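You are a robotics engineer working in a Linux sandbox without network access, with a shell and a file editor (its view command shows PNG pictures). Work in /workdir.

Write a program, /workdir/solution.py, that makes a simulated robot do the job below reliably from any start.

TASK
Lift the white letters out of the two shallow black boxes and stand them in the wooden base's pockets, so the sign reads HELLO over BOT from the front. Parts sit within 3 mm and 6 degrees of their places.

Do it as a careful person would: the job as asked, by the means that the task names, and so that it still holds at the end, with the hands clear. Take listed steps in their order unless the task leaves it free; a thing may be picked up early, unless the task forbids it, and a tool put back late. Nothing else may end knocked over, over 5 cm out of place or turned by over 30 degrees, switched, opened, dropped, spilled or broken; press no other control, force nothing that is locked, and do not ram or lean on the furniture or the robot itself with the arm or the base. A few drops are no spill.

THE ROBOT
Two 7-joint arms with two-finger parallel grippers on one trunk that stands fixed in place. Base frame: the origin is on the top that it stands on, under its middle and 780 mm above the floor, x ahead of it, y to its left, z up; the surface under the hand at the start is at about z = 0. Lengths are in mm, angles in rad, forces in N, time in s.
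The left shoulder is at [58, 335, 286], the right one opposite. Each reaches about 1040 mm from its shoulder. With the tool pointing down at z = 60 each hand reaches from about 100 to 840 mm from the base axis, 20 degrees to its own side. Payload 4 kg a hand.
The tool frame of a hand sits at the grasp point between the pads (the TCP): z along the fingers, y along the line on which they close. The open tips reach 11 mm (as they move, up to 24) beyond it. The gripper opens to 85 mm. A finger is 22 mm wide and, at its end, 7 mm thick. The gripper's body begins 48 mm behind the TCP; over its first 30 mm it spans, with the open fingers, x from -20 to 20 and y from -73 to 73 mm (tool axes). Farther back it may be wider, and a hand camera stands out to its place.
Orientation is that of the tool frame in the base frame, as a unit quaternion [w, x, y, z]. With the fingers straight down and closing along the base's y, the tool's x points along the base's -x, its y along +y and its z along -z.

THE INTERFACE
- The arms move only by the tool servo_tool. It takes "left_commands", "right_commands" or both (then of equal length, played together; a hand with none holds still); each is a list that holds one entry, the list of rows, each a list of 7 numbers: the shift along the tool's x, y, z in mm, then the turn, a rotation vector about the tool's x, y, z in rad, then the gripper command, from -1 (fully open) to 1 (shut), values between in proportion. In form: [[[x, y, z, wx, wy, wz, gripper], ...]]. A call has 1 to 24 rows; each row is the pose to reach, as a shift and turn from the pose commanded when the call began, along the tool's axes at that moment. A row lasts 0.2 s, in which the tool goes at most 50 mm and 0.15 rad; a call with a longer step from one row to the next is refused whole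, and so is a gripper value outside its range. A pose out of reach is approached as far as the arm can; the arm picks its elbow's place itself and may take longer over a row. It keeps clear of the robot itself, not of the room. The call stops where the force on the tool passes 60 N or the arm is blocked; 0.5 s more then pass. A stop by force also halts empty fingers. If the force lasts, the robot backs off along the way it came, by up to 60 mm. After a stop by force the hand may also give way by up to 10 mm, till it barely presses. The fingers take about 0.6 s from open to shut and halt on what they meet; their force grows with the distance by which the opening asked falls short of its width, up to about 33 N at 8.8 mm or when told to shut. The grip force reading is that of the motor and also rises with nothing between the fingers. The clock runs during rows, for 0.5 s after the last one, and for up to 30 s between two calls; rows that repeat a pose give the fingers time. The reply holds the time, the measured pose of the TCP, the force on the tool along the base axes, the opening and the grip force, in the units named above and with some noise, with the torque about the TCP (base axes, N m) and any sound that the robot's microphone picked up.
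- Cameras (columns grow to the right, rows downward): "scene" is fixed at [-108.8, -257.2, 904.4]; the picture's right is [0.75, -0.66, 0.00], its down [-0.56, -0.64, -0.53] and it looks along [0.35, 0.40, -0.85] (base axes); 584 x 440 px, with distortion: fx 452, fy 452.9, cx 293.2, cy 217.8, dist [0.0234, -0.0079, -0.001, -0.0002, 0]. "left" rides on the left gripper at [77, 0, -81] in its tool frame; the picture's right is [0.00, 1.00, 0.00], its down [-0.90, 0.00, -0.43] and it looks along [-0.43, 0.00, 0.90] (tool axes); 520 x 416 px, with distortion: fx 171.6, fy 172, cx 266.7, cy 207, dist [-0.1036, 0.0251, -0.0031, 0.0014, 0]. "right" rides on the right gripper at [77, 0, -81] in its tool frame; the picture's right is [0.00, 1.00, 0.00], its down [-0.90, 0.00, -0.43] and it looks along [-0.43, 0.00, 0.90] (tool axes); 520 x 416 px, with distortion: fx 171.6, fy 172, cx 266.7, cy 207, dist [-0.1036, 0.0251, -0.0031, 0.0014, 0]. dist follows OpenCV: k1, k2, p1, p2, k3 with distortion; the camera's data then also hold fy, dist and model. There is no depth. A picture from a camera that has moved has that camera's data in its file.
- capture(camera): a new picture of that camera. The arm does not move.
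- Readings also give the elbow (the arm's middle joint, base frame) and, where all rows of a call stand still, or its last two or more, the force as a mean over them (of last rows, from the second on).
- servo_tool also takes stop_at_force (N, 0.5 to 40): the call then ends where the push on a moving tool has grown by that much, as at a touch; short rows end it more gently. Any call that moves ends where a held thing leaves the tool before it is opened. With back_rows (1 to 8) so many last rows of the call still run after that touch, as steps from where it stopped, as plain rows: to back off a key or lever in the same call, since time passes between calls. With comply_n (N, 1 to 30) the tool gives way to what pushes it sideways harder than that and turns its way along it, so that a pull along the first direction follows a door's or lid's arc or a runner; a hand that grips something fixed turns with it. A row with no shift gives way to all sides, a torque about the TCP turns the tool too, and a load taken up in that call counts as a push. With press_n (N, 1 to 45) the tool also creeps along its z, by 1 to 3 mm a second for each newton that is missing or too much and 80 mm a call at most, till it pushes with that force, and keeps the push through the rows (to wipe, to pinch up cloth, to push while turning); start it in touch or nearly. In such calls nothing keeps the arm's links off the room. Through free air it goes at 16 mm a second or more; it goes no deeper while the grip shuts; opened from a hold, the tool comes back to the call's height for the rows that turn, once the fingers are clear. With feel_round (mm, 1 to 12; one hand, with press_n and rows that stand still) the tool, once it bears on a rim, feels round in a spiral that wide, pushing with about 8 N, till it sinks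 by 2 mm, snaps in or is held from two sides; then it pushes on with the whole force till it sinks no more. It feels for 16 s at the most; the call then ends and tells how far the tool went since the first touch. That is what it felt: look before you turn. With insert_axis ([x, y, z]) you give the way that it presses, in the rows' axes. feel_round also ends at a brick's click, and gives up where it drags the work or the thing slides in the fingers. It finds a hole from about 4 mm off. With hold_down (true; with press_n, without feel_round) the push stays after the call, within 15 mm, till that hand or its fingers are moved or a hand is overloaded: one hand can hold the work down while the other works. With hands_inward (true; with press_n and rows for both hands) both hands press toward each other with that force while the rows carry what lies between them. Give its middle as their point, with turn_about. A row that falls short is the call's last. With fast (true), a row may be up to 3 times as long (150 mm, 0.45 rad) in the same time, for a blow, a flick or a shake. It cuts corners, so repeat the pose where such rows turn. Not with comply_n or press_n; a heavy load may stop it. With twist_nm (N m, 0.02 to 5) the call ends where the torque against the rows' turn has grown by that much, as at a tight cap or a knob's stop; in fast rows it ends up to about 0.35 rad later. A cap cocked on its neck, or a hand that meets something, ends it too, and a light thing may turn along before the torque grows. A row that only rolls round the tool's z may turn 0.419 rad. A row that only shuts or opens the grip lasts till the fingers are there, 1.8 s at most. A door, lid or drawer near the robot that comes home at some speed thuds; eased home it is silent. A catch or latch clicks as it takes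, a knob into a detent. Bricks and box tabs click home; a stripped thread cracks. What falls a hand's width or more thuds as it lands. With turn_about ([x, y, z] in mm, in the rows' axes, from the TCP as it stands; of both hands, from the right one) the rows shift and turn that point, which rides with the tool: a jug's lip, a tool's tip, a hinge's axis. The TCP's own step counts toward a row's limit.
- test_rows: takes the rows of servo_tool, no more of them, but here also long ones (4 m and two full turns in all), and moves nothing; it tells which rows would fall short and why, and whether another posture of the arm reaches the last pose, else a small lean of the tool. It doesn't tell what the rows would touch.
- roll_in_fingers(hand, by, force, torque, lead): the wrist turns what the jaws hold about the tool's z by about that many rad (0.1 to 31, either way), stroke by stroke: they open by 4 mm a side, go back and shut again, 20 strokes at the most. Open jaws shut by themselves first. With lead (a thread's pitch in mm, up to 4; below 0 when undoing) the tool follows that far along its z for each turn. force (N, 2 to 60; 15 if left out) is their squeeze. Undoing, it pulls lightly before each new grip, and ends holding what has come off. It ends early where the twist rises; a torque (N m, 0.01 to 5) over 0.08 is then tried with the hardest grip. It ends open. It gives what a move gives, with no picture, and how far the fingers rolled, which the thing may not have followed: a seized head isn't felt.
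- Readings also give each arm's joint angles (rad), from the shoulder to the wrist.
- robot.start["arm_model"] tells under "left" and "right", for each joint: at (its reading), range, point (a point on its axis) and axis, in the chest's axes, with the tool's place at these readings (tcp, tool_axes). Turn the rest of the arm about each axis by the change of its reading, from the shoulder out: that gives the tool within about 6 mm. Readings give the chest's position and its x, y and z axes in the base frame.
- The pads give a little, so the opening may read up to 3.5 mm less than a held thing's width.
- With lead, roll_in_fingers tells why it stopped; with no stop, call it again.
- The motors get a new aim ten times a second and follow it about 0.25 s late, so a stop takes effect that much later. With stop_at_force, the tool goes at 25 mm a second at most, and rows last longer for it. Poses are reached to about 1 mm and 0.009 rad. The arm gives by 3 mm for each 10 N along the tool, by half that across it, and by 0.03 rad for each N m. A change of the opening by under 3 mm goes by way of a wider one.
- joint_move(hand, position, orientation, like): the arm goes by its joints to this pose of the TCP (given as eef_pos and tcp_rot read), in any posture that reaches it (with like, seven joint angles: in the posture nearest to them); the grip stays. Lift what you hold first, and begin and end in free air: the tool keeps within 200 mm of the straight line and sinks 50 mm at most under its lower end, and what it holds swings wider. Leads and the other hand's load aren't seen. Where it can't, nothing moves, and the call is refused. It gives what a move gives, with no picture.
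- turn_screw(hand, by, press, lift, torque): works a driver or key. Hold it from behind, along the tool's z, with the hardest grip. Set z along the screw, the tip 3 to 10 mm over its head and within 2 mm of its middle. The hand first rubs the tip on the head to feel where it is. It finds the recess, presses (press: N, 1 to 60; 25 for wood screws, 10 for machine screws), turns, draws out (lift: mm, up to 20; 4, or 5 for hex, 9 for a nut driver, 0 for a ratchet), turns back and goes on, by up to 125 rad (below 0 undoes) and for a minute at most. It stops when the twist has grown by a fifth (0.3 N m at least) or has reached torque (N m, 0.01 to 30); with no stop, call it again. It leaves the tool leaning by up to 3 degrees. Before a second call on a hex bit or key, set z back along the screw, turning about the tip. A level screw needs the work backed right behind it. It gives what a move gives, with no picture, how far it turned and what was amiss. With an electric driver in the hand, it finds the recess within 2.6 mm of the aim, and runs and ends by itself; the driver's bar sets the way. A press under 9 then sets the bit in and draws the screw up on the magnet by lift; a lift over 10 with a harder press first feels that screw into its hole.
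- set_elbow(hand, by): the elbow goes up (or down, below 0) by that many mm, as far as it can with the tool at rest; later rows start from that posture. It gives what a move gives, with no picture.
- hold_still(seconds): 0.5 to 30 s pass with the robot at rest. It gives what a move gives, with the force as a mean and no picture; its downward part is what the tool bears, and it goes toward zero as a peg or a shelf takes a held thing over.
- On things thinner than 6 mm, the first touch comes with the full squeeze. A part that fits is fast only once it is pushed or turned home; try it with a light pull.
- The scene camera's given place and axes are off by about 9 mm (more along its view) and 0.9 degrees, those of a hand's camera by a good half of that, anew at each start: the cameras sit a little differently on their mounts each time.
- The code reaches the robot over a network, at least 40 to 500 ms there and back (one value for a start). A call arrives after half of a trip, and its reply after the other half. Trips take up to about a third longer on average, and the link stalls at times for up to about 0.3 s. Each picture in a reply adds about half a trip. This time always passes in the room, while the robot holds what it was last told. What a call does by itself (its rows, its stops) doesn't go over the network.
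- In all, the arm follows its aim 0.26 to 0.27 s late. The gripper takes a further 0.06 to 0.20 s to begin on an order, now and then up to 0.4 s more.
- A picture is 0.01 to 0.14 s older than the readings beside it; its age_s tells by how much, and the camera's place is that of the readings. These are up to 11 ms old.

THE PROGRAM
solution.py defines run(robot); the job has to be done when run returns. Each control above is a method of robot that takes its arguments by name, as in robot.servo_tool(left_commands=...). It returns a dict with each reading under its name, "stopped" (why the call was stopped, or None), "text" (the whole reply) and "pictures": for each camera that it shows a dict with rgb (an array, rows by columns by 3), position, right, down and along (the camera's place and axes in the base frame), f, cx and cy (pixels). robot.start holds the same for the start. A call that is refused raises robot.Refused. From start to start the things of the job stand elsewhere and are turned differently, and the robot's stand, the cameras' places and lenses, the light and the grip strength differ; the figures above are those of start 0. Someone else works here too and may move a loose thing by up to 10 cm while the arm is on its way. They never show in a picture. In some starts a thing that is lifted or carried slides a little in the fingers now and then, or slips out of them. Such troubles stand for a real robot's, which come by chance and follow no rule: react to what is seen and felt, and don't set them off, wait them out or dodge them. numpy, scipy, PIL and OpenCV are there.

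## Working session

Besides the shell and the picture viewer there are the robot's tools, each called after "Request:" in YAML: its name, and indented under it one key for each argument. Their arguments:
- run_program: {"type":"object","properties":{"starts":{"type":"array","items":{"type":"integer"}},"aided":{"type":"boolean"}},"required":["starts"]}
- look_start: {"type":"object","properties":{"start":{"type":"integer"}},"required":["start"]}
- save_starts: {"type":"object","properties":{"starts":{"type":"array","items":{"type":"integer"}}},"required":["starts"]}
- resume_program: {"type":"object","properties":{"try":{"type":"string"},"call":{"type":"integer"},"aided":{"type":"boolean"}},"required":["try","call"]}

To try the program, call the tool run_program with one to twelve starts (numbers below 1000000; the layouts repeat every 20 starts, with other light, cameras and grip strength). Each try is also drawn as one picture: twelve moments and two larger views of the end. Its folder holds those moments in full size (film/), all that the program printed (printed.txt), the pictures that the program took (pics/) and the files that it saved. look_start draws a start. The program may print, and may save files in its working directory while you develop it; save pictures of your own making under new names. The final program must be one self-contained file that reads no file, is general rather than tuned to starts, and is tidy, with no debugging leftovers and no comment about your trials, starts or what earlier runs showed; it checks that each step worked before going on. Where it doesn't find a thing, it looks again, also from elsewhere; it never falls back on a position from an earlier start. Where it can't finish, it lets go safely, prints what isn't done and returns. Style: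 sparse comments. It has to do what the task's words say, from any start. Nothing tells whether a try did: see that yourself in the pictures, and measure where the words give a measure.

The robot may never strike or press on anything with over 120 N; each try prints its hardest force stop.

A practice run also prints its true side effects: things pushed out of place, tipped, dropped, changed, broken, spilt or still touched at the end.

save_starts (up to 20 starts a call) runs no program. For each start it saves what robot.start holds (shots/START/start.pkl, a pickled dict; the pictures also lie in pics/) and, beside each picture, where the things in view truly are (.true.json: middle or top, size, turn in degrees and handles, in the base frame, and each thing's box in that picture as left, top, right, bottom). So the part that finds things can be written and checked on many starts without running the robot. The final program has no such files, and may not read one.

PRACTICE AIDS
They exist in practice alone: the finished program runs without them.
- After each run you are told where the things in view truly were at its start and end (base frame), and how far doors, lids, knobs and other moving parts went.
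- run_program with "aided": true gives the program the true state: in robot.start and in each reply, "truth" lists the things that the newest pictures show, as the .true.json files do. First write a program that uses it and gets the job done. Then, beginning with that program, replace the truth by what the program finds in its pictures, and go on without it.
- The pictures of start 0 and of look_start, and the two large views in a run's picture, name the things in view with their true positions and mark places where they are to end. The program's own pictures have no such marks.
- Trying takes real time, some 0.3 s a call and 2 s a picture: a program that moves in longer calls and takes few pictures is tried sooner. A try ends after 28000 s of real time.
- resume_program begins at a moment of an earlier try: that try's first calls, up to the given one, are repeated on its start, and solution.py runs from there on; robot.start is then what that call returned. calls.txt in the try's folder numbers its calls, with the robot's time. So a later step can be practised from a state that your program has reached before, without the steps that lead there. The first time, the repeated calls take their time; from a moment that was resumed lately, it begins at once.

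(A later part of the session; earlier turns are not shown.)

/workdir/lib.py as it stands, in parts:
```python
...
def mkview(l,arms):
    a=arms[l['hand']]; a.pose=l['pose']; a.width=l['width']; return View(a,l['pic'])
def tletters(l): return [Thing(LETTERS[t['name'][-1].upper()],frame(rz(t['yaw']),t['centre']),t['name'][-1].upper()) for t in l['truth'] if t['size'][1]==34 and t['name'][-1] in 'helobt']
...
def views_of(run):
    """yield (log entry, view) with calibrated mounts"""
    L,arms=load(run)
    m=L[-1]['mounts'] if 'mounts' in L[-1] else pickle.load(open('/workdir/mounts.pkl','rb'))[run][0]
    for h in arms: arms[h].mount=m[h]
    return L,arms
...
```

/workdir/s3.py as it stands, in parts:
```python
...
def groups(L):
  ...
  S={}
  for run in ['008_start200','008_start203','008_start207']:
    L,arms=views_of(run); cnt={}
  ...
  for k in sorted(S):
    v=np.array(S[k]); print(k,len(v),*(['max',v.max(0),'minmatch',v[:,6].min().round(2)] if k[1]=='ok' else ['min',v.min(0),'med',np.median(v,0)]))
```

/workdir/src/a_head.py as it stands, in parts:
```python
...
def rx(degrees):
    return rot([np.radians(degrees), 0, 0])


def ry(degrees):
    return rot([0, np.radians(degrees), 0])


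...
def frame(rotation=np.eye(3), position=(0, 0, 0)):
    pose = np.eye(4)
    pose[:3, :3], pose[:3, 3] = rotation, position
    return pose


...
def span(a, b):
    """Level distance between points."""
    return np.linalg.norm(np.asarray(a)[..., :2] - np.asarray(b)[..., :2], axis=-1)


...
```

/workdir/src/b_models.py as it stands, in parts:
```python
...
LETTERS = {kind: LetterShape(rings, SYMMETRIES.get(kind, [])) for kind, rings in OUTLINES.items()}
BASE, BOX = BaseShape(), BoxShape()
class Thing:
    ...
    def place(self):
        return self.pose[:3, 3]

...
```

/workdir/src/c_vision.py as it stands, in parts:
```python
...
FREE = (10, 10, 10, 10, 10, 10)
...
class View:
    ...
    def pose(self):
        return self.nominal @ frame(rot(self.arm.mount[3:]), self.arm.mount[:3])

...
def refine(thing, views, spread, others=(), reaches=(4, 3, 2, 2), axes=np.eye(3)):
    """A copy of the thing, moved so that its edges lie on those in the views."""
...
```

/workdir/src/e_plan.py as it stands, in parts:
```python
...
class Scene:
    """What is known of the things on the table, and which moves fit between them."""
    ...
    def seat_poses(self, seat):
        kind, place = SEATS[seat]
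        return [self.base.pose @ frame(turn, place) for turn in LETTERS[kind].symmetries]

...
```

View /workdir/v/a.png

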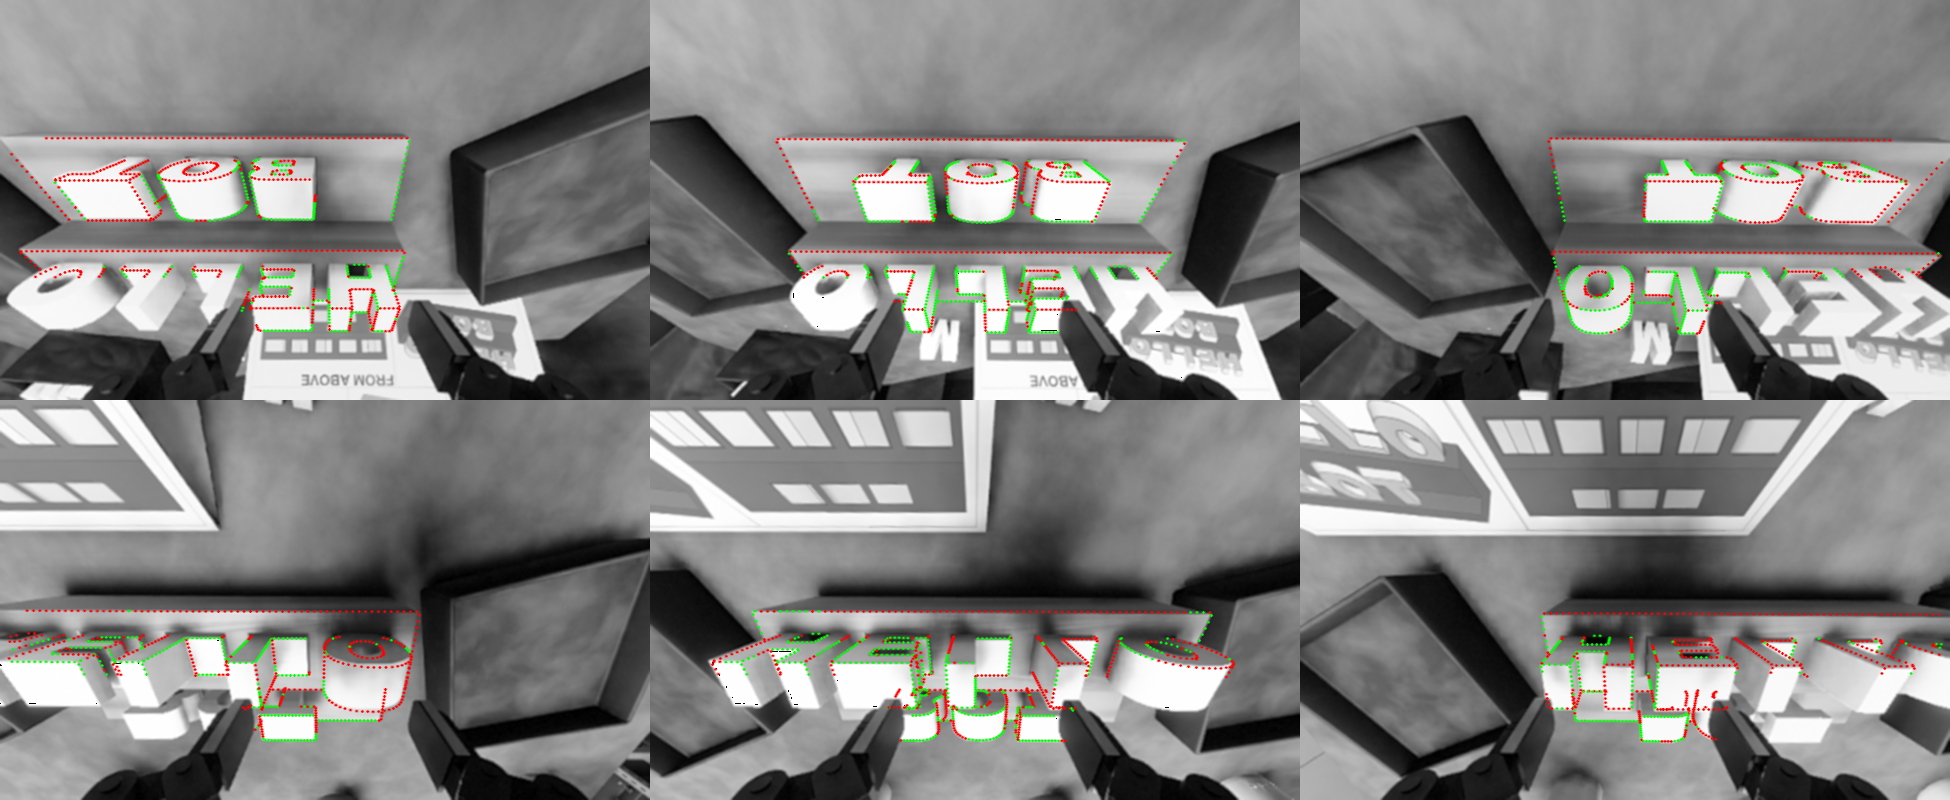

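```bash
cd /workdir && cat > s5.py <<'EOF'
from s3 import *
S={}
def judge(g,V,o,multi,sp):
    ax=g.pose[:3,:3]
    st=[g.pose]+([g.pose@frame(ry(a),(a/2,0,3)) for a in(-8,8)]+[g.pose@frame(rx(a),(0,-a/2.5,3)) for a in(-12,12)] if multi else [])
    F=[refine(Thing(g.shape,p,g.kind),V,sp,o,(4,3,2,2),ax) for p in st]
    f=max(F,key=lambda f:f.score+(12 if f is F[0] else 0)); d=(f.place-g.place)@ax
    return [np.hypot(*d[:2]),abs(d[2]),np.degrees(np.arccos(min(1,f.pose[:3,2]@ax[:,2]))),f.match]
for run in ['008_start200','008_start203','008_start207']:
    L,arms=views_of(run); cnt={}; G=groups(L)
    if run[-3:]=='207':
        ins=[g for k,g in G if k=='inspect']; G=[('six',ins[0]+[g for k,g in G if k=='extra'][0])]+G
    for key,ls in G:
        cnt[key]=cnt.get(key,0)+1
        if key=='inspect' and cnt[key]>2 or key=='review' and cnt[key]>8: continue
        V=[mkview(l,arms) for l in ls]; l=ls[-1]; base=Thing(BASE,l['base']); sc=Scene(base,[]); K=[Thing(LETTERS[k],p,k) for k,p,s in l['letters']]
        T=list({tuple(t.place):t for x in ls for t in tletters(x)}.values())
        for t in T:
            if t.place[2] not in(46,100): continue
            if span(t.place,l['pose'][:3,3])>(30 if key=='placed' else 150 if key=='review' else 999): continue
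            seat=min(range(8),key=lambda s:span(sc.seat_poses(s)[0][:3,3],t.place)); P=sc.seat_poses(seat)[0]; o=[x for x in K if span(x.place,t.place)>20]+[base]
            for name,D in dict(ok=np.eye(4),end=frame(ry(8),(4,0,-4)),end2=frame(ry(-8),(-4,0,-4)),edge=frame(rx(13),(0,-5,-4)),roll=frame(ry(10),(2.5,0,0))).items():
                if (name=='roll')!=(t.kind=='O') and name not in('ok','edge'): continue
                for multi,sp in ((0,(3,3,2,3,3,3)),(0,FREE),(1,(3,3,2,3,3,3))):
                    S.setdefault((key,name[:3],multi,sp[0]),[]).append(judge(Thing(t.shape,P@D,t.kind),V,o,multi,sp))
for k in sorted(S):
    v=np.array(S[k]); seated=(v[:,0]<5)&(v[:,1]<2.6)&(v[:,2]<4.5)&(v[:,3]>.5)
    print(k,len(v),'seated',seated.sum(),*(['max',v.max(0)[:3],'minmatch',v[:,3].min().round(2)] if k[1]=='ok' else [v[seated][:4].round(1).tolist()]))
EOF
time python s5.py
```

```text
('extra', 'edg', 0, 3) 8 seated 0 []
('extra', 'edg', 0, 10) 8 seated 0 []
('extra', 'edg', 1, 3) 8 seated 0 []
('extra', 'end', 0, 3) 12 seated 0 []
('extra', 'end', 0, 10) 12 seated 0 []
('extra', 'end', 1, 3) 12 seated 0 []
('extra', 'ok', 0, 3) 8 seated 8 max [2.36 0.96 1.75] minmatch 0.61
('extra', 'ok', 0, 10) 8 seated 8 max [2.57 1.01 3.35] minmatch 0.61
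('extra', 'ok', 1, 3) 8 seated 8 max [2.36 0.96 1.75] minmatch 0.61
('extra', 'rol', 0, 3) 2 seated 2 [[4.8, 0.9, 3.7, 0.6], [4.3, 0.8, 4.4, 0.7]]
('extra', 'rol', 0, 10) 2 seated 0 []
('extra', 'rol', 1, 3) 2 seated 2 [[4.8, 0.9, 3.7, 0.6], [4.3, 0.8, 4.4, 0.7]]
('inspect', 'edg', 0, 3) 16 seated 0 []
('inspect', 'edg', 0, 10) 16 seated 0 []
('inspect', 'edg', 1, 3) 16 seated 0 []
('inspect', 'end', 0, 3) 24 seated 1 [[4.0, 2.4, 3.8, 0.5]]
('inspect', 'end', 0, 10) 24 seated 0 []
('inspect', 'end', 1, 3) 24 seated 0 []
('inspect', 'ok', 0, 3) 16 seated 16 max [2.37 1.56 2.22] minmatch 0.53
('inspect', 'ok', 0, 10) 16 seated 15 max [2.38 1.61 4.65] minmatch 0.53
('inspect', 'ok', 1, 3) 16 seated 16 max [2.37 1.56 2.22] minmatch 0.53
('inspect', 'rol', 0, 3) 4 seated 3 [[4.2, 0.5, 3.3, 0.6], [4.8, 0.9, 4.5, 0.7], [4.2, 0.0, 2.5, 0.6]]
('inspect', 'rol', 0, 10) 4 seated 1 [[4.2, 0.0, 3.9, 0.6]]
('inspect', 'rol', 1, 3) 4 seated 3 [[4.2, 0.5, 3.3, 0.6], [4.8, 0.9, 4.5, 0.7], [4.2, 0.0, 2.5, 0.6]]
('placed', 'edg', 0, 3) 28 seated 0 []
('placed', 'edg', 0, 10) 28 seated 0 []
('placed', 'edg', 1, 3) 28 seated 0 []
('placed', 'end', 0, 3) 38 seated 9 [[1.7, 1.7, 0.6, 0.6], [4.5, 2.4, 0.5, 0.7], [3.5, 1.5, 2.1, 0.6], [3.5, 2.3, 1.1, 0.6]]
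('placed', 'end', 0, 10) 38 seated 1 [[4.9, 1.9, 2.4, 0.6]]
('placed', 'end', 1, 3) 38 seated 0 []
('placed', 'ok', 0, 3) 28 seated 27 max [2.55 1.94 5.93] minmatch 0.75
('placed', 'ok', 0, 10) 28 seated 22 max [2.58 2.37 9.59] minmatch 0.76
('placed', 'ok', 1, 3) 28 seated 27 max [2.55 1.94 5.93] minmatch 0.75
('placed', 'rol', 0, 3) 9 seated 9 [[1.6, 0.6, 0.5, 1.0], [1.3, 0.2, 1.6, 0.9], [2.5, 0.8, 1.4, 1.0], [1.9, 1.4, 0.3, 0.9]]
('placed', 'rol', 0, 10) 9 seated 4 [[1.3, 0.8, 4.1, 1.0], [1.8, 2.2, 1.1, 0.9], [3.0, 1.3, 3.8, 0.9], [2.4, 2.2, 1.3, 0.9]]
('placed', 'rol', 1, 3) 9 seated 9 [[1.6, 0.6, 0.5, 1.0], [1.3, 0.2, 1.6, 0.9], [2.5, 0.8, 1.4, 1.0], [1.9, 1.4, 0.3, 0.9]]
('review', 'edg', 0, 3) 22 seated 0 []
('review', 'edg', 0, 10) 22 seated 0 []
('review', 'edg', 1, 3) 22 seated 0 []
('review', 'end', 0, 3) 24 seated 1 [[3.1, 2.4, 0.5, 0.5]]
('review', 'end', 0, 10) 24 seated 0 []
('review', 'end', 1, 3) 24 seated 0 []
('review', 'ok', 0, 3) 22 seated 22 max [2.9  1.04 2.36] minmatch 0.62
('review', 'ok', 0, 10) 22 seated 21 max [2.9  1.11 5.37] minmatch 0.61
('review', 'ok', 1, 3) 22 seated 22 max [2.9  1.04 2.36] minmatch 0.62
('review', 'rol', 0, 3) 10 seated 6 [[3.8, 0.3, 3.0, 0.8], [3.4, 0.1, 4.2, 0.7], [4.0, 0.2, 1.8, 0.8], [4.0, 0.1, 2.1, 0.7]]
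('review', 'rol', 0, 10) 10 seated 1 [[4.1, 0.3, 1.7, 0.8]]
('review', 'rol', 1, 3) 10 seated 5 [[3.8, 0.3, 3.0, 0.8], [4.0, 0.2, 1.8, 0.8], [4.0, 0.1, 2.1, 0.7], [3.6, 0.4, 4.2, 0.7]]
('six', 'edg', 0, 3) 8 seated 0 []
('six', 'edg', 0, 10) 8 seated 0 []
('six', 'edg', 1, 3) 8 seated 0 []
('six', 'end', 0, 3) 12 seated 0 []
('six', 'end', 0, 10) 12 seated 0 []
('six', 'end', 1, 3) 12 seated 0 []
('six', 'ok', 0, 3) 8 seated 8 max [2.13 0.61 1.71] minmatch 0.55
('six', 'ok', 0, 10) 8 seated 8 max [2.13 0.62 2.35] minmatch 0.55
('six', 'ok', 1, 3) 8 seated 8 max [2.13 0.61 3.5 ] minmatch 0.55
('six', 'rol', 0, 3) 2 seated 0 []
('six', 'rol', 0, 10) 2 seated 0 []
('six', 'rol', 1, 3) 2 seated 0 []
real	1m47.819s
user	1m47.004s
sys	0m1.347s
```

```bash
cd /workdir && cat build.sh && wc -l src/* && cat src/a_head.py src/b_models.py
```

```text
#!/bin/bash
cd /workdir; cat src/a_head.py src/b_models.py src/c_vision.py src/c_search.py src/d_arm.py src/e_plan.py src/f_job.py "$@" > solution.py; python -m pyflakes solution.py 2>/dev/null | head; python -c "exec(open('solution.py').read())"; wc -l solution.py
   84 src/a_head.py
  183 src/b_models.py
  104 src/c_search.py
  215 src/c_vision.py
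  170 src/d_arm.py
  210 src/e_plan.py
  384 src/f_job.py
 1350 total
"""Stands the white letters in the wooden base's pockets: HELLO over BOT.

Letters and base are found by fitting their edge models to hand camera pictures.
Lengths are in mm. A letter's frame has x along the reading direction, y to its back, z up.
"""
import collections
import contextlib
import functools
import itertools

import cv2
import numpy as np
from scipy.spatial.transform import Rotation

UP = np.array([0.0, 0.0, 1.0])


def rot(vector):
    return cv2.Rodrigues(np.asarray(vector, float))[0]


def turn_of(matrix):
    return Rotation.from_matrix(matrix).as_rotvec()


def rx(degrees):
    return rot([np.radians(degrees), 0, 0])


def ry(degrees):
    return rot([0, np.radians(degrees), 0])


def rz(degrees):
    return rot([0, 0, np.radians(degrees)])


def frame(rotation=np.eye(3), position=(0, 0, 0)):
    pose = np.eye(4)
    pose[:3, :3], pose[:3, 3] = rotation, position
    return pose


def inverse(pose):
    return frame(pose[:3, :3].T, -pose[:3, :3].T @ pose[:3, 3])


def apply(pose, points):
    return np.asarray(points, float) @ pose[:3, :3].T + pose[:3, 3]


def shifted(pose, by):
    return frame(pose[:3, :3], pose[:3, 3] + by)


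def at_height(pose, z):
    return shifted(pose, UP * (z - pose[2, 3]))


def heading(vector):
    return np.degrees(np.arctan2(vector[1], vector[0]))


def unit(vectors):
    return vectors / (np.linalg.norm(vectors, axis=-1, keepdims=True) + 1e-12)


def apart(a, b):
    """Distance in mm and angle in degrees between two poses."""
    return np.linalg.norm(a[:3, 3] - b[:3, 3]), np.degrees(np.linalg.norm(turn_of(a[:3, :3].T @ b[:3, :3])))


def span(a, b):
    """Level distance between points."""
    return np.linalg.norm(np.asarray(a)[..., :2] - np.asarray(b)[..., :2], axis=-1)


def slant(directions):
    """Angle in degrees from straight down."""
    return np.degrees(np.arccos(np.clip(-directions[..., 2], -1, 1)))


class Trouble(Exception):
    """A step did not work."""


# ---------------------------------------------------------------- shapes

THICK, HIGH, BEVEL = 34.0, 60.0, 0.25
BOX_FLOOR, BOX_RIM = 36.0, 66.0
BASE_TOP, POCKET_DEPTH = 78.0, 8.0


def arc(x, z, half_x, half_z, first, last, count, power=2.0):
    angles = np.radians(np.linspace(first, last, count))
    return [(x + half_x * np.sign(c) * abs(c) ** (2 / power), z + half_z * np.sign(s) * abs(s) ** (2 / power))
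            for c, s in zip(np.cos(angles), np.sin(angles))]


# Outer rings run counterclockwise, holes clockwise.
OUTLINES = {
    "H": [[(-28.3, -30), (-10.5, -30), (-10.5, -5.2), (10.5, -5.2), (10.5, -30), (28.3, -30), (28.3, 30), (10.5, 30),
           (10.5, 9), (-10.5, 9), (-10.5, 30), (-28.3, 30)]],
    "E": [[(-24.9, -30), (24.9, -30), (24.9, -16.8), (-6.8, -16.8), (-6.8, -5.9), (21, -5.9), (21, 6.3), (-6.8, 6.3),
           (-6.8, 17.9), (24, 17.9), (24, 30), (-24.9, 30)]],
    "L": [[(-23.3, -30), (23.2, -30), (23.2, -15.7), (-5.2, -15.7), (-5.2, 30), (-23.3, 30)]],
    "O": [arc(0, 0, 30.6, 30.1, 7.5, 352.5, 24, 2.35), arc(0, 0, 12.2, 16.7, 345, 15, 12, 2.3)],
    "B": [[(-27.1, -30), *arc(8, -13.2, 20, 16.8, -90, 60, 7, 2.25), *arc(6.5, 15.5, 16.5, 14.5, -45, 90, 6, 2.2),
           (-27.1, 30)],
          [(-9.2, 7.8), (-9.2, 18.6), *arc(0.3, 13.2, 6, 5.4, 90, -90, 5)],
          [(-9.2, -18.7), (-9.2, -4.6), *arc(2, -11.6, 7.9, 7.05, 90, -90, 5)]],
    "T": [[(-10.9, -30), (10.9, -30), (10.9, 15.7), (28, 15.7), (28, 30), (-28, 30), (-28, 15.7), (-10.9, 15.7)]],
}

# Letter, middle of the pocket's mouth in the base's frame, and the pocket's width.
POCKETS = [("H", (-137.6, 41, 78), 58), ("E", (-68.8, 41, 78), 50.7), ("L", (0, 41, 78), 47.8),
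           ("L", (68.8, 41, 78), 47.8), ("O", (137.6, 41, 78), 47.8),
           ("B", (-70.2, -43.6, 24), 51.6), ("O", (0, -43.6, 24), 45.8), ("T", (68.8, -43.6, 24), 23)]

# Letter, and where its middle belongs in the base's frame.
SEATS = ([(kind, (68.8 * (i - 2), 40.8, 100.0)) for i, kind in enumerate("HELLO")]
         + [(kind, (68.6 * (i - 1) + 0.3, -42.4, 46.0)) for i, kind in enumerate("BOT")])


def outside(excess):
    """Signed distance to a block, from how far a point exceeds each of its half sizes."""
    return np.linalg.norm(np.maximum(excess, 0), axis=-1) + np.minimum(excess.max(axis=-1), 0)


def block(points, low, high):
    return outside(np.maximum(np.subtract(low, points), points - np.asarray(high)))


class Shape:
    """Sample points along a body's edges, each with the normals of the two faces that meet there."""
    tone = None

    def __init__(self, edges, spacing):
        samples = []
        for start, end, first, second, sharp in edges:
            way = np.subtract(end, start)
            count = max(1, round(np.linalg.norm(way) / spacing))
            samples += [np.r_[start + way * (i + 0.5) / count, way / count, first, second, sharp]
                        for i in range(count)]
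        self.points, self.spans, self.first, self.second, sharp = np.split(np.array(samples), [3, 6, 9, 12], axis=1)
        self.sharp = sharp[:, 0] > 0
        self.radius = np.linalg.norm(self.points, axis=1).max()

    def hides(self, points, eye, steps=np.arange(2, 100, 4.5)):
        rays = points[:, None] + unit(eye - points)[:, None] * steps[:, None]
        return self.contains(rays).any(axis=1)

    def contains(self, points):
        return self.distance(points) < -0.3

    def facing(self, eye):
        """Indices of the samples that show as an edge from this point of the body's frame."""
        sight = unit(eye - self.points)
        first, second = (sight * self.first).sum(axis=1), (sight * self.second).sum(axis=1)
        front, back = np.maximum(first, second), np.minimum(first, second)
        shown = np.flatnonzero((front > 0) & ((back <= 0) | self.sharp & (back > 0.12)))
        lifted = self.points[shown] + 0.4 * (self.first[shown] + self.second[shown])
        return shown[~self.hides(lifted, eye)]


def rectangle(x0, x1, y0, y1, z, outward=1, sharp=False):
    corners = np.array([(x0, y0, z), (x1, y0, z), (x1, y1, z), (x0, y1, z)], float)
    return [(a, b, UP, outward * unit(np.cross(b - a, UP)), sharp) for a, b in zip(corners, np.roll(corners, -1, 0))]


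class LetterShape(Shape):
    CELL, EXTENT = 0.5, 70

    def __init__(self, rings, symmetries):
        self.symmetries = [np.eye(3)] + symmetries
        edges, depth = [], np.array([0, THICK / 2 - BEVEL, 0])
        for ring in rings:
            corners = np.insert(np.array(ring, float), 1, 0, axis=1)
            following = np.roll(corners, -1, axis=0)
            normals = unit(np.cross(depth, following - corners))
            for a, b, normal, before in zip(corners, following, normals, np.roll(normals, 1, axis=0)):
                edges += [(a + side, b + side, normal, unit(side), True) for side in (depth, -depth)]
                edges.append((a - depth, a + depth, normal, before, normal @ before < 0.6))
        super().__init__(edges, 3.5)
        self.corners = np.array([(x, y, z) for x, z in rings[0] for y in (-THICK / 2, THICK / 2)])
        solid = np.zeros((round(2 * self.EXTENT / self.CELL) + 1,) * 2, np.uint8)
        cv2.fillPoly(solid, [np.int32(np.round((np.array(ring) + self.EXTENT) / self.CELL)) for ring in rings], 1)
        inner, outer = (cv2.distanceTransform(mask, cv2.DIST_L2, 5) for mask in (solid, 1 - solid))
        self.field = (outer - np.maximum(inner - 1, 0)) * self.CELL
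        self.weight_point = np.insert(np.argwhere(solid).mean(axis=0)[::-1] * self.CELL - self.EXTENT, 1, 0)
        self.rests = self.distinct([np.eye(3), rx(90), rx(-90)] + self._standing(np.float32(rings[0])), 3)

    def _standing(self, ring):
        """The rotations in which the letter can stand on its rim."""
        hull = np.insert(cv2.convexHull(ring)[:, 0], 1, 0, axis=1) - self.weight_point
        return [ry(np.degrees(np.arctan2(b[2] - a[2], b[0] - a[0]))) for a, b in zip(hull, np.roll(hull, -1, axis=0))
                if np.linalg.norm(b - a) > 7 and a @ (b - a) < 0 < b @ (b - a)]

    def distinct(self, rotations, degrees):
        """Drops the rotations that put the same side up as an earlier one."""
        kept, ups = [], np.zeros((1, 3))
        for rotation in rotations:
            if (ups @ rotation[2]).max() < np.cos(np.radians(degrees)):
                kept.append(rotation)
                ups = np.vstack([ups, rotation[2] @ self.symmetries])
        return kept

    def resting(self, rotation, spot):
        """The pose with this rotation that rests on the given spot."""
        return frame(rotation, spot - UP * (self.corners @ rotation[2]).min())

    def profile(self, points):
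        cells = ((points[..., ::2].clip(-self.EXTENT, self.EXTENT) + self.EXTENT) / self.CELL + 0.5).astype(int)
        return self.field[cells[..., 1], cells[..., 0]]

    def contains(self, points):
        return (np.abs(points[..., 1]) < THICK / 2) & (self.profile(points) < -0.3)

    def distance(self, points):
        return outside(np.stack([self.profile(points), np.abs(points[..., 1]) - THICK / 2], axis=-1))


class BaseShape(Shape):
    tone = np.array([0.0, 1.0])

    def __init__(self):
        edges = rectangle(-181, 181, 5, 77.4, 78, sharp=True)
        edges += [edge for edge in rectangle(-180.6, 180.6, -77.4, 5, 23.3, sharp=True) if edge[3][1] < 0.5]
        for _, (x, y, z), width in POCKETS:
            edges += rectangle(x - width / 2, x + width / 2, y - 17.6, y + 17.6, z - 1.4, outward=-1)
        super().__init__(edges, 5)

    def distance(self, points):
        return np.minimum(block(points, (-180, 5, -50), (180, 77, 78)), block(points, (-180, -77, -50), (180, 77, 24)))


class BoxShape(Shape):
    tone = np.array([-1.0, 0.0])

    def __init__(self):
        super().__init__(rectangle(-90, 90, -87, 87, BOX_RIM, sharp=True), 5)

    def distance(self, points):
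        return np.maximum(block(points, (-95, -93, -50), (95, 93, BOX_RIM)),
                          -block(points, (-88, -86, BOX_FLOOR), (88, 86, 500)))


SYMMETRIES = {"H": [rz(180)], "T": [rz(180)], "O": [rz(180), rx(180), ry(180)]}
LETTERS = {kind: LetterShape(rings, SYMMETRIES.get(kind, [])) for kind, rings in OUTLINES.items()}
BASE, BOX = BaseShape(), BoxShape()


class Thing:
    def __init__(self, shape, pose, kind=None):
        self.shape, self.pose, self.kind = shape, pose, kind
        self.score = self.match = self.seen = 0.0
        self.seat = None

    @property
    def place(self):
        return self.pose[:3, 3]

    def distance(self, points):
        return self.shape.distance(apply(inverse(self.pose), points))

    def heights(self):
        return apply(self.pose, self.shape.corners)[:, 2]
```

```bash
cd /workdir && cat src/c_vision.py src/c_search.py
```

```text
# ---------------------------------------------------------------- pictures

FOCAL, CENTRE, SIZE = 215.0, np.array([325.0, 265.0]), (650, 400)
DIRECTIONS = 8
CAMERA_IN_TOOL = np.array([77.0, 0.0, -81.0])

# How far a fit may shift (mm) and turn (degrees) a thing, along and about x, y and z.
FIXED_HEIGHT = (15, 15, 0.01, 0.01, 0.01, 10)
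RESTING = (10, 10, 1.0, 0.6, 0.6, 10)
FREE = (10, 10, 10, 10, 10, 10)
SEATED = (0.25, 0.25, 0.25, 0.2, 0.2, 0.2)
IN_FINGERS = (8, 0.7, 12, 1.0, 8, 1.0)


def sample(image, spots):
    flat = np.float32(spots).reshape(-1, spots.shape[-2], 2)
    return cv2.remap(image, flat, None, cv2.INTER_LINEAR).reshape(spots.shape[:-1] + image.shape[2:])


class View:
    """A hand camera's picture, undistorted, with its gradients of brightness and of wood colour."""

    def __init__(self, arm, picture):
        self.arm, self.tool, self.opening = arm, arm.pose, arm.width
        u, _, v = np.linalg.svd(np.array([picture["right"], picture["down"], picture["along"]], float).T)
        self.nominal = frame(u @ v, picture["position"])
        lens = np.array([[picture["f"], 0, picture["cx"]], [0, picture["fy"], picture["cy"]], [0, 0, 1]])
        pinhole = np.array([[FOCAL, 0, CENTRE[0]], [0, FOCAL, CENTRE[1]], [0, 0, 1]])
        maps = cv2.initUndistortRectifyMap(lens, np.array(picture["dist"]), None, pinhole, SIZE, cv2.CV_32FC1)
        rgb = cv2.remap(np.float32(picture["rgb"]), *maps, cv2.INTER_CUBIC, borderMode=cv2.BORDER_REPLICATE)
        rgb = cv2.GaussianBlur(rgb, (0, 0), 0.8).clip(0)
        self.grey = rgb.mean(axis=2)
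        cast = np.median((rgb[:260, :, 0] + 5) / (rgb[:260, :, 2] + 5)).clip(0.8, 1.25)
        self.wood = rgb[..., 0] - cast * rgb[..., 2]
        self.white = rgb.min(axis=2) / np.percentile(rgb.min(axis=2), 99.7)
        self.gradient = np.dstack([cv2.Scharr(channel, cv2.CV_32F, dx, 1 - dx) / 32
                                   for channel in (self.grey, np.float32(0.7) * self.wood) for dx in (1, 0)])
        self._gaps = None

    @property
    def pose(self):
        return self.nominal @ frame(rot(self.arm.mount[3:]), self.arm.mount[:3])

    def project(self, points):
        local = apply(inverse(self.pose), points)
        return FOCAL * local[..., :2] / np.maximum(local[..., 2:], 1) + CENTRE

    def slopes(self, points):
        """Derivative of the pixel by the point, [n, 2, 3]."""
        pose = self.pose
        local = apply(inverse(pose), points)
        depth = np.maximum(local[:, 2], 1)[:, None, None]
        return FOCAL / depth * (pose[:3, :2].T - local[:, :2, None] / depth * pose[:3, 2])

    def shows(self, points):
        """Which points lie in the picture and not behind the hand."""
        pixels = self.project(points)
        shown = np.all((pixels > 8) & (pixels < np.subtract(SIZE, 8)), axis=-1)
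        shown &= (points - self.pose[:3, 3]) @ self.pose[:3, 2] > 20
        eye = apply(inverse(self.tool), self.pose[:3, 3])
        rays = apply(inverse(self.tool), points) - eye
        for plane in (12, -12):
            passing = eye + rays * np.minimum((eye[0] - plane) / np.maximum(-rays[..., :1], 1e-3), 1)
            beside = np.abs(passing[..., 1]) > self.opening / 2 + 1.5
            shown &= ~((passing[..., 0] < 13) & (passing[..., 2] < 27) & (beside | (passing[..., 2] < -38)))
        return shown

    @property
    def gaps(self):
        """For each direction, every pixel's distance to the nearest edge of that direction."""
        if self._gaps is None:
            g = self.gradient
            g = np.where((np.hypot(g[..., 0], g[..., 1]) > np.hypot(g[..., 2], g[..., 3]))[..., None],
                         g[..., :2], g[..., 2:])
            scaled = np.int16(g * (4000 / (self.grey + 40))[..., None])
            edges = cv2.Canny(scaled[..., 0].copy(), scaled[..., 1].copy(), 70, 130, L2gradient=True) > 0
            angle = np.arctan2(g[..., 1], g[..., 0])
            self._gaps = np.array([
                cv2.distanceTransform(np.uint8(~edges | (np.abs(np.sin(angle - k * np.pi / DIRECTIONS)) > 0.37)),
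                                      cv2.DIST_L2, 5) for k in range(DIRECTIONS)]).clip(0, 50)
        return self._gaps


def expected_edges(shape, pose, view, others=()):
    """The shape's edge samples in this view: points, pixels, unit normals, pixel slopes and lengths in pixels."""
    eye = view.pose[:3, 3]
    index = shape.facing(apply(inverse(pose), eye))
    points = apply(pose, shape.points[index])
    shown = view.shows(points)
    for other in others:
        near = np.flatnonzero(shown & (np.linalg.norm(points - other.place, axis=1) < other.shape.radius + 90))
        if len(near):
            into = inverse(other.pose)
            shown[near] = ~other.shape.hides(apply(into, points[near]), apply(into, eye))
            if shape is BASE:
                shown[near] &= other.distance(points[near]) > 4
    index, points = index[shown], points[shown]
    slopes = view.slopes(points)
    spans = np.einsum("nij,nj->ni", slopes, shape.spans[index] @ pose[:3, :3].T)
    normals = unit(spans[:, ::-1] * [1, -1])
    outward = np.einsum("nij,nj->ni", slopes, shape.second[index] @ pose[:3, :3].T)
    normals *= np.where((normals * outward).sum(axis=1) < 0, -1, 1)[:, None]
    return points, view.project(points), normals, slopes, np.linalg.norm(spans, axis=1)


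def matched_edges(thing, view, reach, others):
    """Per edge sample: point, pixel shift per mm, offset of the edge found, its clarity (0 to 1) and length."""
    points, pixels, normals, slopes, lengths = expected_edges(thing.shape, thing.pose, view, others)
    if not len(points):
        return points, points, lengths, lengths, lengths
    steps = np.arange(-reach - 1, reach + 1.01, 0.5)
    spots = pixels[:, None] + normals[:, None] * steps[:, None]
    gradient = sample(view.gradient, spots).reshape(*spots.shape[:2], 2, 2)
    across = np.einsum("nsci,ni->nsc", gradient, normals)
    along = np.einsum("nsci,ni->nsc", gradient, normals[:, ::-1] * [1, -1])
    if thing.shape.tone is None:
        across, along = np.linalg.norm(across, axis=2), np.linalg.norm(along, axis=2)
    else:
        across, along = -across @ thing.shape.tone, np.abs(along @ thing.shape.tone)
    strength = np.maximum(across - 1.2 * along, 0) / (sample(view.grey, spots) + 40)
    before, middle, after = across[:, :-2], across[:, 1:-1], across[:, 2:]
    clarity = ((middle >= before) & (middle > after)) * (strength ** 2 / (strength ** 2 + 0.02 ** 2))[:, 1:-1]
    offsets = steps[1:-1] + 0.25 * (before - after) / np.minimum(before - 2 * middle + after, -1e-6)
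    best = np.arange(len(points)), np.argmax(clarity * (1 + np.sqrt(strength[:, 1:-1]))
                                             / (1 + (steps[1:-1] / reach) ** 2), axis=1)
    return points, np.einsum("ni,nij->nj", normals, slopes), offsets[best].clip(-99, 99), clarity[best], lengths


def robust_solve(rows, offsets, weights, tolerance, spread, so_far):
    step = np.zeros(len(spread))
    for _ in range(4):
        trust = weights / (1 + ((offsets - rows @ step) / tolerance) ** 2)
        step = np.linalg.solve(rows.T @ (rows * trust[:, None]) + np.diag(spread ** -2.0),
                               rows.T @ (trust * offsets) - so_far / spread ** 2)
    return step


def in_radians(spread):
    return np.r_[spread[:3], np.radians(spread[3:])]


def nudged(pose, twist, axes=np.eye(3)):
    return frame(rot(axes @ twist[3:]) @ pose[:3, :3], pose[:3, 3] + axes @ twist[:3])


def rate(thing, views, others=()):
    """Sets the thing's match (the share of its edges that show) and score (edge length found less missing)."""
    found = total = 0.0
    for view in views:
        _, _, offsets, clarity, lengths = matched_edges(thing, view, 2, others)
        found += (lengths * clarity / (1 + (offsets / 1.2) ** 4)).sum()
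        total += lengths.sum()
    thing.seen, thing.match, thing.score = total, found / (total + 1), found - 0.45 * total
    return thing


def refine(thing, views, spread, others=(), reaches=(4, 3, 2, 2), axes=np.eye(3)):
    """A copy of the thing, moved so that its edges lie on those in the views."""
    thing, so_far = Thing(thing.shape, thing.pose, thing.kind), np.zeros(6)
    for reach in reaches:
        points, shifts, offsets, clarity, lengths = map(
            np.concatenate, zip(*[matched_edges(thing, view, reach, others) for view in views]))
        rows = np.c_[shifts @ axes, np.cross(points - thing.place, shifts) @ axes]
        step = robust_solve(rows, offsets, clarity * lengths / 4, reach / 3, in_radians(spread), so_far)
        thing.pose, so_far = nudged(thing.pose, step, axes), so_far + step
    return rate(thing, views, others)


def calibrate(base, views):
    """Fits the base's pose together with how each hand camera sits on its mount."""
    arms = list(dict.fromkeys(view.arm for view in views))
    spread = np.concatenate([in_radians(FIXED_HEIGHT)] + [in_radians((5, 5, 10, 0.6, 0.6, 0.6))] * len(arms))
    for reach in (14, 12, 9, 6, 4, 3, 2, 2):
        parts = []
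        for view in views:
            points, shifts, offsets, clarity, lengths = matched_edges(base, view, reach, ())
            axes, eye, first = view.pose[:3, :3], view.pose[:3, 3], 6 + 6 * arms.index(view.arm)
            rows = np.zeros((len(points), len(spread)))
            rows[:, :6] = np.c_[shifts, np.cross(points - base.place, shifts)]
            rows[:, first:first + 6] = -np.c_[shifts @ axes, np.cross(points - eye, shifts) @ axes]
            parts.append((rows, offsets, clarity * lengths / 4))
        step = robust_solve(*map(np.concatenate, zip(*parts)), reach / 3, spread,
                            np.concatenate([np.zeros(6)] + [arm.mount for arm in arms]))
        base.pose = nudged(base.pose, step[:6])
        for arm, change in zip(arms, step[6:].reshape(-1, 6)):
            arm.mount = arm.mount + change
    return rate(base, views)


def grid(radius, step, height=0.0):
    across = np.arange(-(radius // step), radius // step + 1) * step
    up = np.arange(-(height // step), height // step + 1) * step
    shifts = np.array(list(itertools.product(across, across, up)), float)
    return shifts[np.hypot(shifts[:, 0], shifts[:, 1]) <= radius]


def sweep(shape, poses, shifts, views, blur, keep, differ=(8, 17)):
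    """Tries every pose at every shift; gives the best few that differ from each other."""
    scores = np.zeros((len(poses), len(shifts)))
    for view in views:
        nearness = (1 / (1 + (view.gaps / np.float32(blur)) ** 2) - np.float32(0.45)).ravel()
        for row, pose in zip(scores, poses):
            _, pixels, normals, slopes, lengths = (part[::2] for part in expected_edges(shape, pose, view))
            spots = np.int32(np.float32(slopes) @ np.float32(shifts.T) + np.float32(pixels[..., None] + 0.5))
            direction = np.int32(np.round(np.arctan2(normals[:, 1], normals[:, 0]) * DIRECTIONS / np.pi)) % DIRECTIONS
            row += np.float32(lengths) @ nearness[(direction[:, None] * SIZE[1] + spots[:, 1].clip(0, SIZE[1] - 1))
                                                  * SIZE[0] + spots[:, 0].clip(0, SIZE[0] - 1)]
    best = []
    for i in np.argsort(-scores.max(axis=1))[:12 * keep]:
        pose = shifted(poses[i], shifts[scores[i].argmax()])
        if len(best) < keep and all(np.any(np.greater(apart(pose, other), differ)) for other in best):
            best.append(pose)
    return best


# ---------------------------------------------------------------- finding things

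def from_above(views, shade, centre, radius, z, step):
    """Level grid points round the centre, and their shade in each view (nan where it doesn't show them)."""
    across = np.arange(-radius, radius + 1, step)
    points = np.dstack([*np.meshgrid(centre[0] + across, centre[1] + across), np.full((len(across),) * 2, z)])
    return points, np.array([np.where(view.shows(points), sample(np.float32(shade(view)), view.project(points)), np.nan)
                             for view in views])


def peaks(points, values, least, gap, count):
    points, values, found = points.reshape(-1, 3), values.ravel().copy(), []
    while len(found) < count and values.max() > least:
        found.append(points[values.argmax()])
        values[np.linalg.norm(points - found[-1], axis=1) < gap] = -np.inf
    return found


def best_fit(shape, starts, views, spread, others=(), kind=None, reaches=(4, 3, 2, 2)):
    return max((refine(Thing(shape, pose, kind), views, spread, others, reaches) for pose in starts),
               key=lambda thing: thing.score)


def find_base(views):
    points, shades = from_above(views, lambda view: view.wood > 0.28 * view.grey + 15, (350, 0), 450, 50, 5)
    share = cv2.blur(np.nan_to_num(shades).max(axis=0), (61, 25)[::-1])
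    fits = []
    for spot in peaks(points, share, 0.2, 120, 3):
        poses = [frame(rz(yaw), (*spot[:2], 0)) for yaw in range(0, 360, 3)]
        starts = sweep(BASE, poses, grid(70, 5), views, 5, 4)
        fits.append(best_fit(BASE, starts, views, FIXED_HEIGHT, reaches=(12, 9, 6, 4, 3)))
    return max(fits, key=lambda thing: thing.match, default=None)


def box_spots(views, base):
    """The middles of the two black patches with white in them that lie nearest the base's ends."""
    black = from_above(views, lambda view: view.grey < 0.6 * np.median(view.grey[:260]), base.place, 560, 60, 5)[1]
    points, white = from_above(views, lambda view: view.white > 0.7, base.place, 560, 60, 5)
    black, white = (cv2.blur(np.nan_to_num(shades).transpose(1, 2, 0), (33, 33)) for shades in (black, white))
    share = (black + np.minimum(white, 0.35) - 3 * np.maximum(0.06 - white, 0)).reshape(*points.shape[:2], -1)
    near = (np.linalg.norm(points[..., :2] - base.place[:2], axis=2) < 450) & (base.distance(points) > 70)
    return peaks(points, share.max(axis=2) * near, 0.45, 260, 2)


def find_box(views, spot):
    for radius in (80, 24):
        poses = [frame(rz(yaw), (*spot[:2], 0)) for yaw in range(0, 180, 3)]
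        starts = sweep(BOX, poses, grid(radius, 4), views, 3, 5)
        box = best_fit(BOX, starts + [pose @ frame(rz(90)) for pose in starts], views, FIXED_HEIGHT,
                       reaches=(6, 4, 3, 2))
        spot = box.place
    return box


def white_spots(views, centre, radius, heights, known):
    """Places, brightest first, that look white in all views and belong to no known letter."""
    points, values = [], []
    for z in heights:
        level, shades = from_above(views, lambda view: view.white.clip(0, 0.8) / 0.8, centre, radius, z, 3)
        enough = np.isfinite(shades).sum(axis=0) >= min(2, len(views))
        white = np.nan_to_num(shades, nan=1).min(axis=0) * enough
        for letter in known:
            white[letter.distance(level) < 7] = 0
        points.append(level)
        values.append(cv2.blur(white, (5, 5)) * (np.linalg.norm(level[..., :2] - centre[:2], axis=2) < radius))
    return np.array(points), np.array(values)


def fit_resting(kind, rest, spot, views, others):
    shape = LETTERS[kind]
    poses = [shape.resting(rz(yaw) @ rest, spot) for yaw in range(0, 360, 6)]
    return best_fit(shape, sweep(shape, poses, grid(33, 3), views, 2, 4), views, RESTING, others, kind)


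def fit_leaning(kind, spot, views, others):
    shape = LETTERS[kind]
    leans = shape.distinct([rx(a) @ ry(b) for a in sorted(range(-84, 85, 12), key=abs) for b in range(0, 360, 3)], 13)
    poses = [frame(rz(yaw) @ lean, spot) for lean in leans for yaw in range(0, 360, 12)]
    starts = sweep(shape, poses, grid(24, 4, 20), views, 3, 30)
    return best_fit(shape, starts, views, FREE, others, kind, (6, 5, 4, 3, 2, 2))


def fit_in_hand(letter, view, others):
    """Fits a held letter, which may have slid down or turned between the pads."""
    axes = view.tool[:3, :3]
    round_rim = letter.kind == "O" and abs(letter.pose[:3, 1] @ axes[:, 1]) > 0.9
    spread = IN_FINGERS[:4] + (0.5 if round_rim else 8, 1.0)
    down = -axes[2] * [1, 0, 1]
    shifts = np.array([down * sink + np.cross(down, [0, aside, 0]) for sink in np.arange(-3, 40, 1.5)
                       for aside in np.arange(-12, 13, 1.5)]) @ axes.T
    poses = [nudged(letter.pose, np.radians([0, 0, 0, 0, pitch, 0]), axes)
             for pitch in ([0] if round_rim else range(-24, 25, 2))]
    starts = [letter.pose] + [shifted(letter.pose, -UP * sink) for sink in range(4, 30, 4)]
    starts += sweep(letter.shape, poses, shifts, [view], 1.5, 8, differ=(3, 4))

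    def merit(fit):
        moved = fit.place - letter.place
        return (fit.score / 500 - 0.004 * (np.linalg.norm(moved[:2]) + apart(fit.pose, letter.pose)[1])
                - 0.001 * abs(moved[2]) - 0.01 * max(moved[2] - 2, 0))

    return max((refine(Thing(letter.shape, pose, letter.kind), [view], spread, others, (3, 2, 2), axes)
                for pose in starts), key=merit)
```

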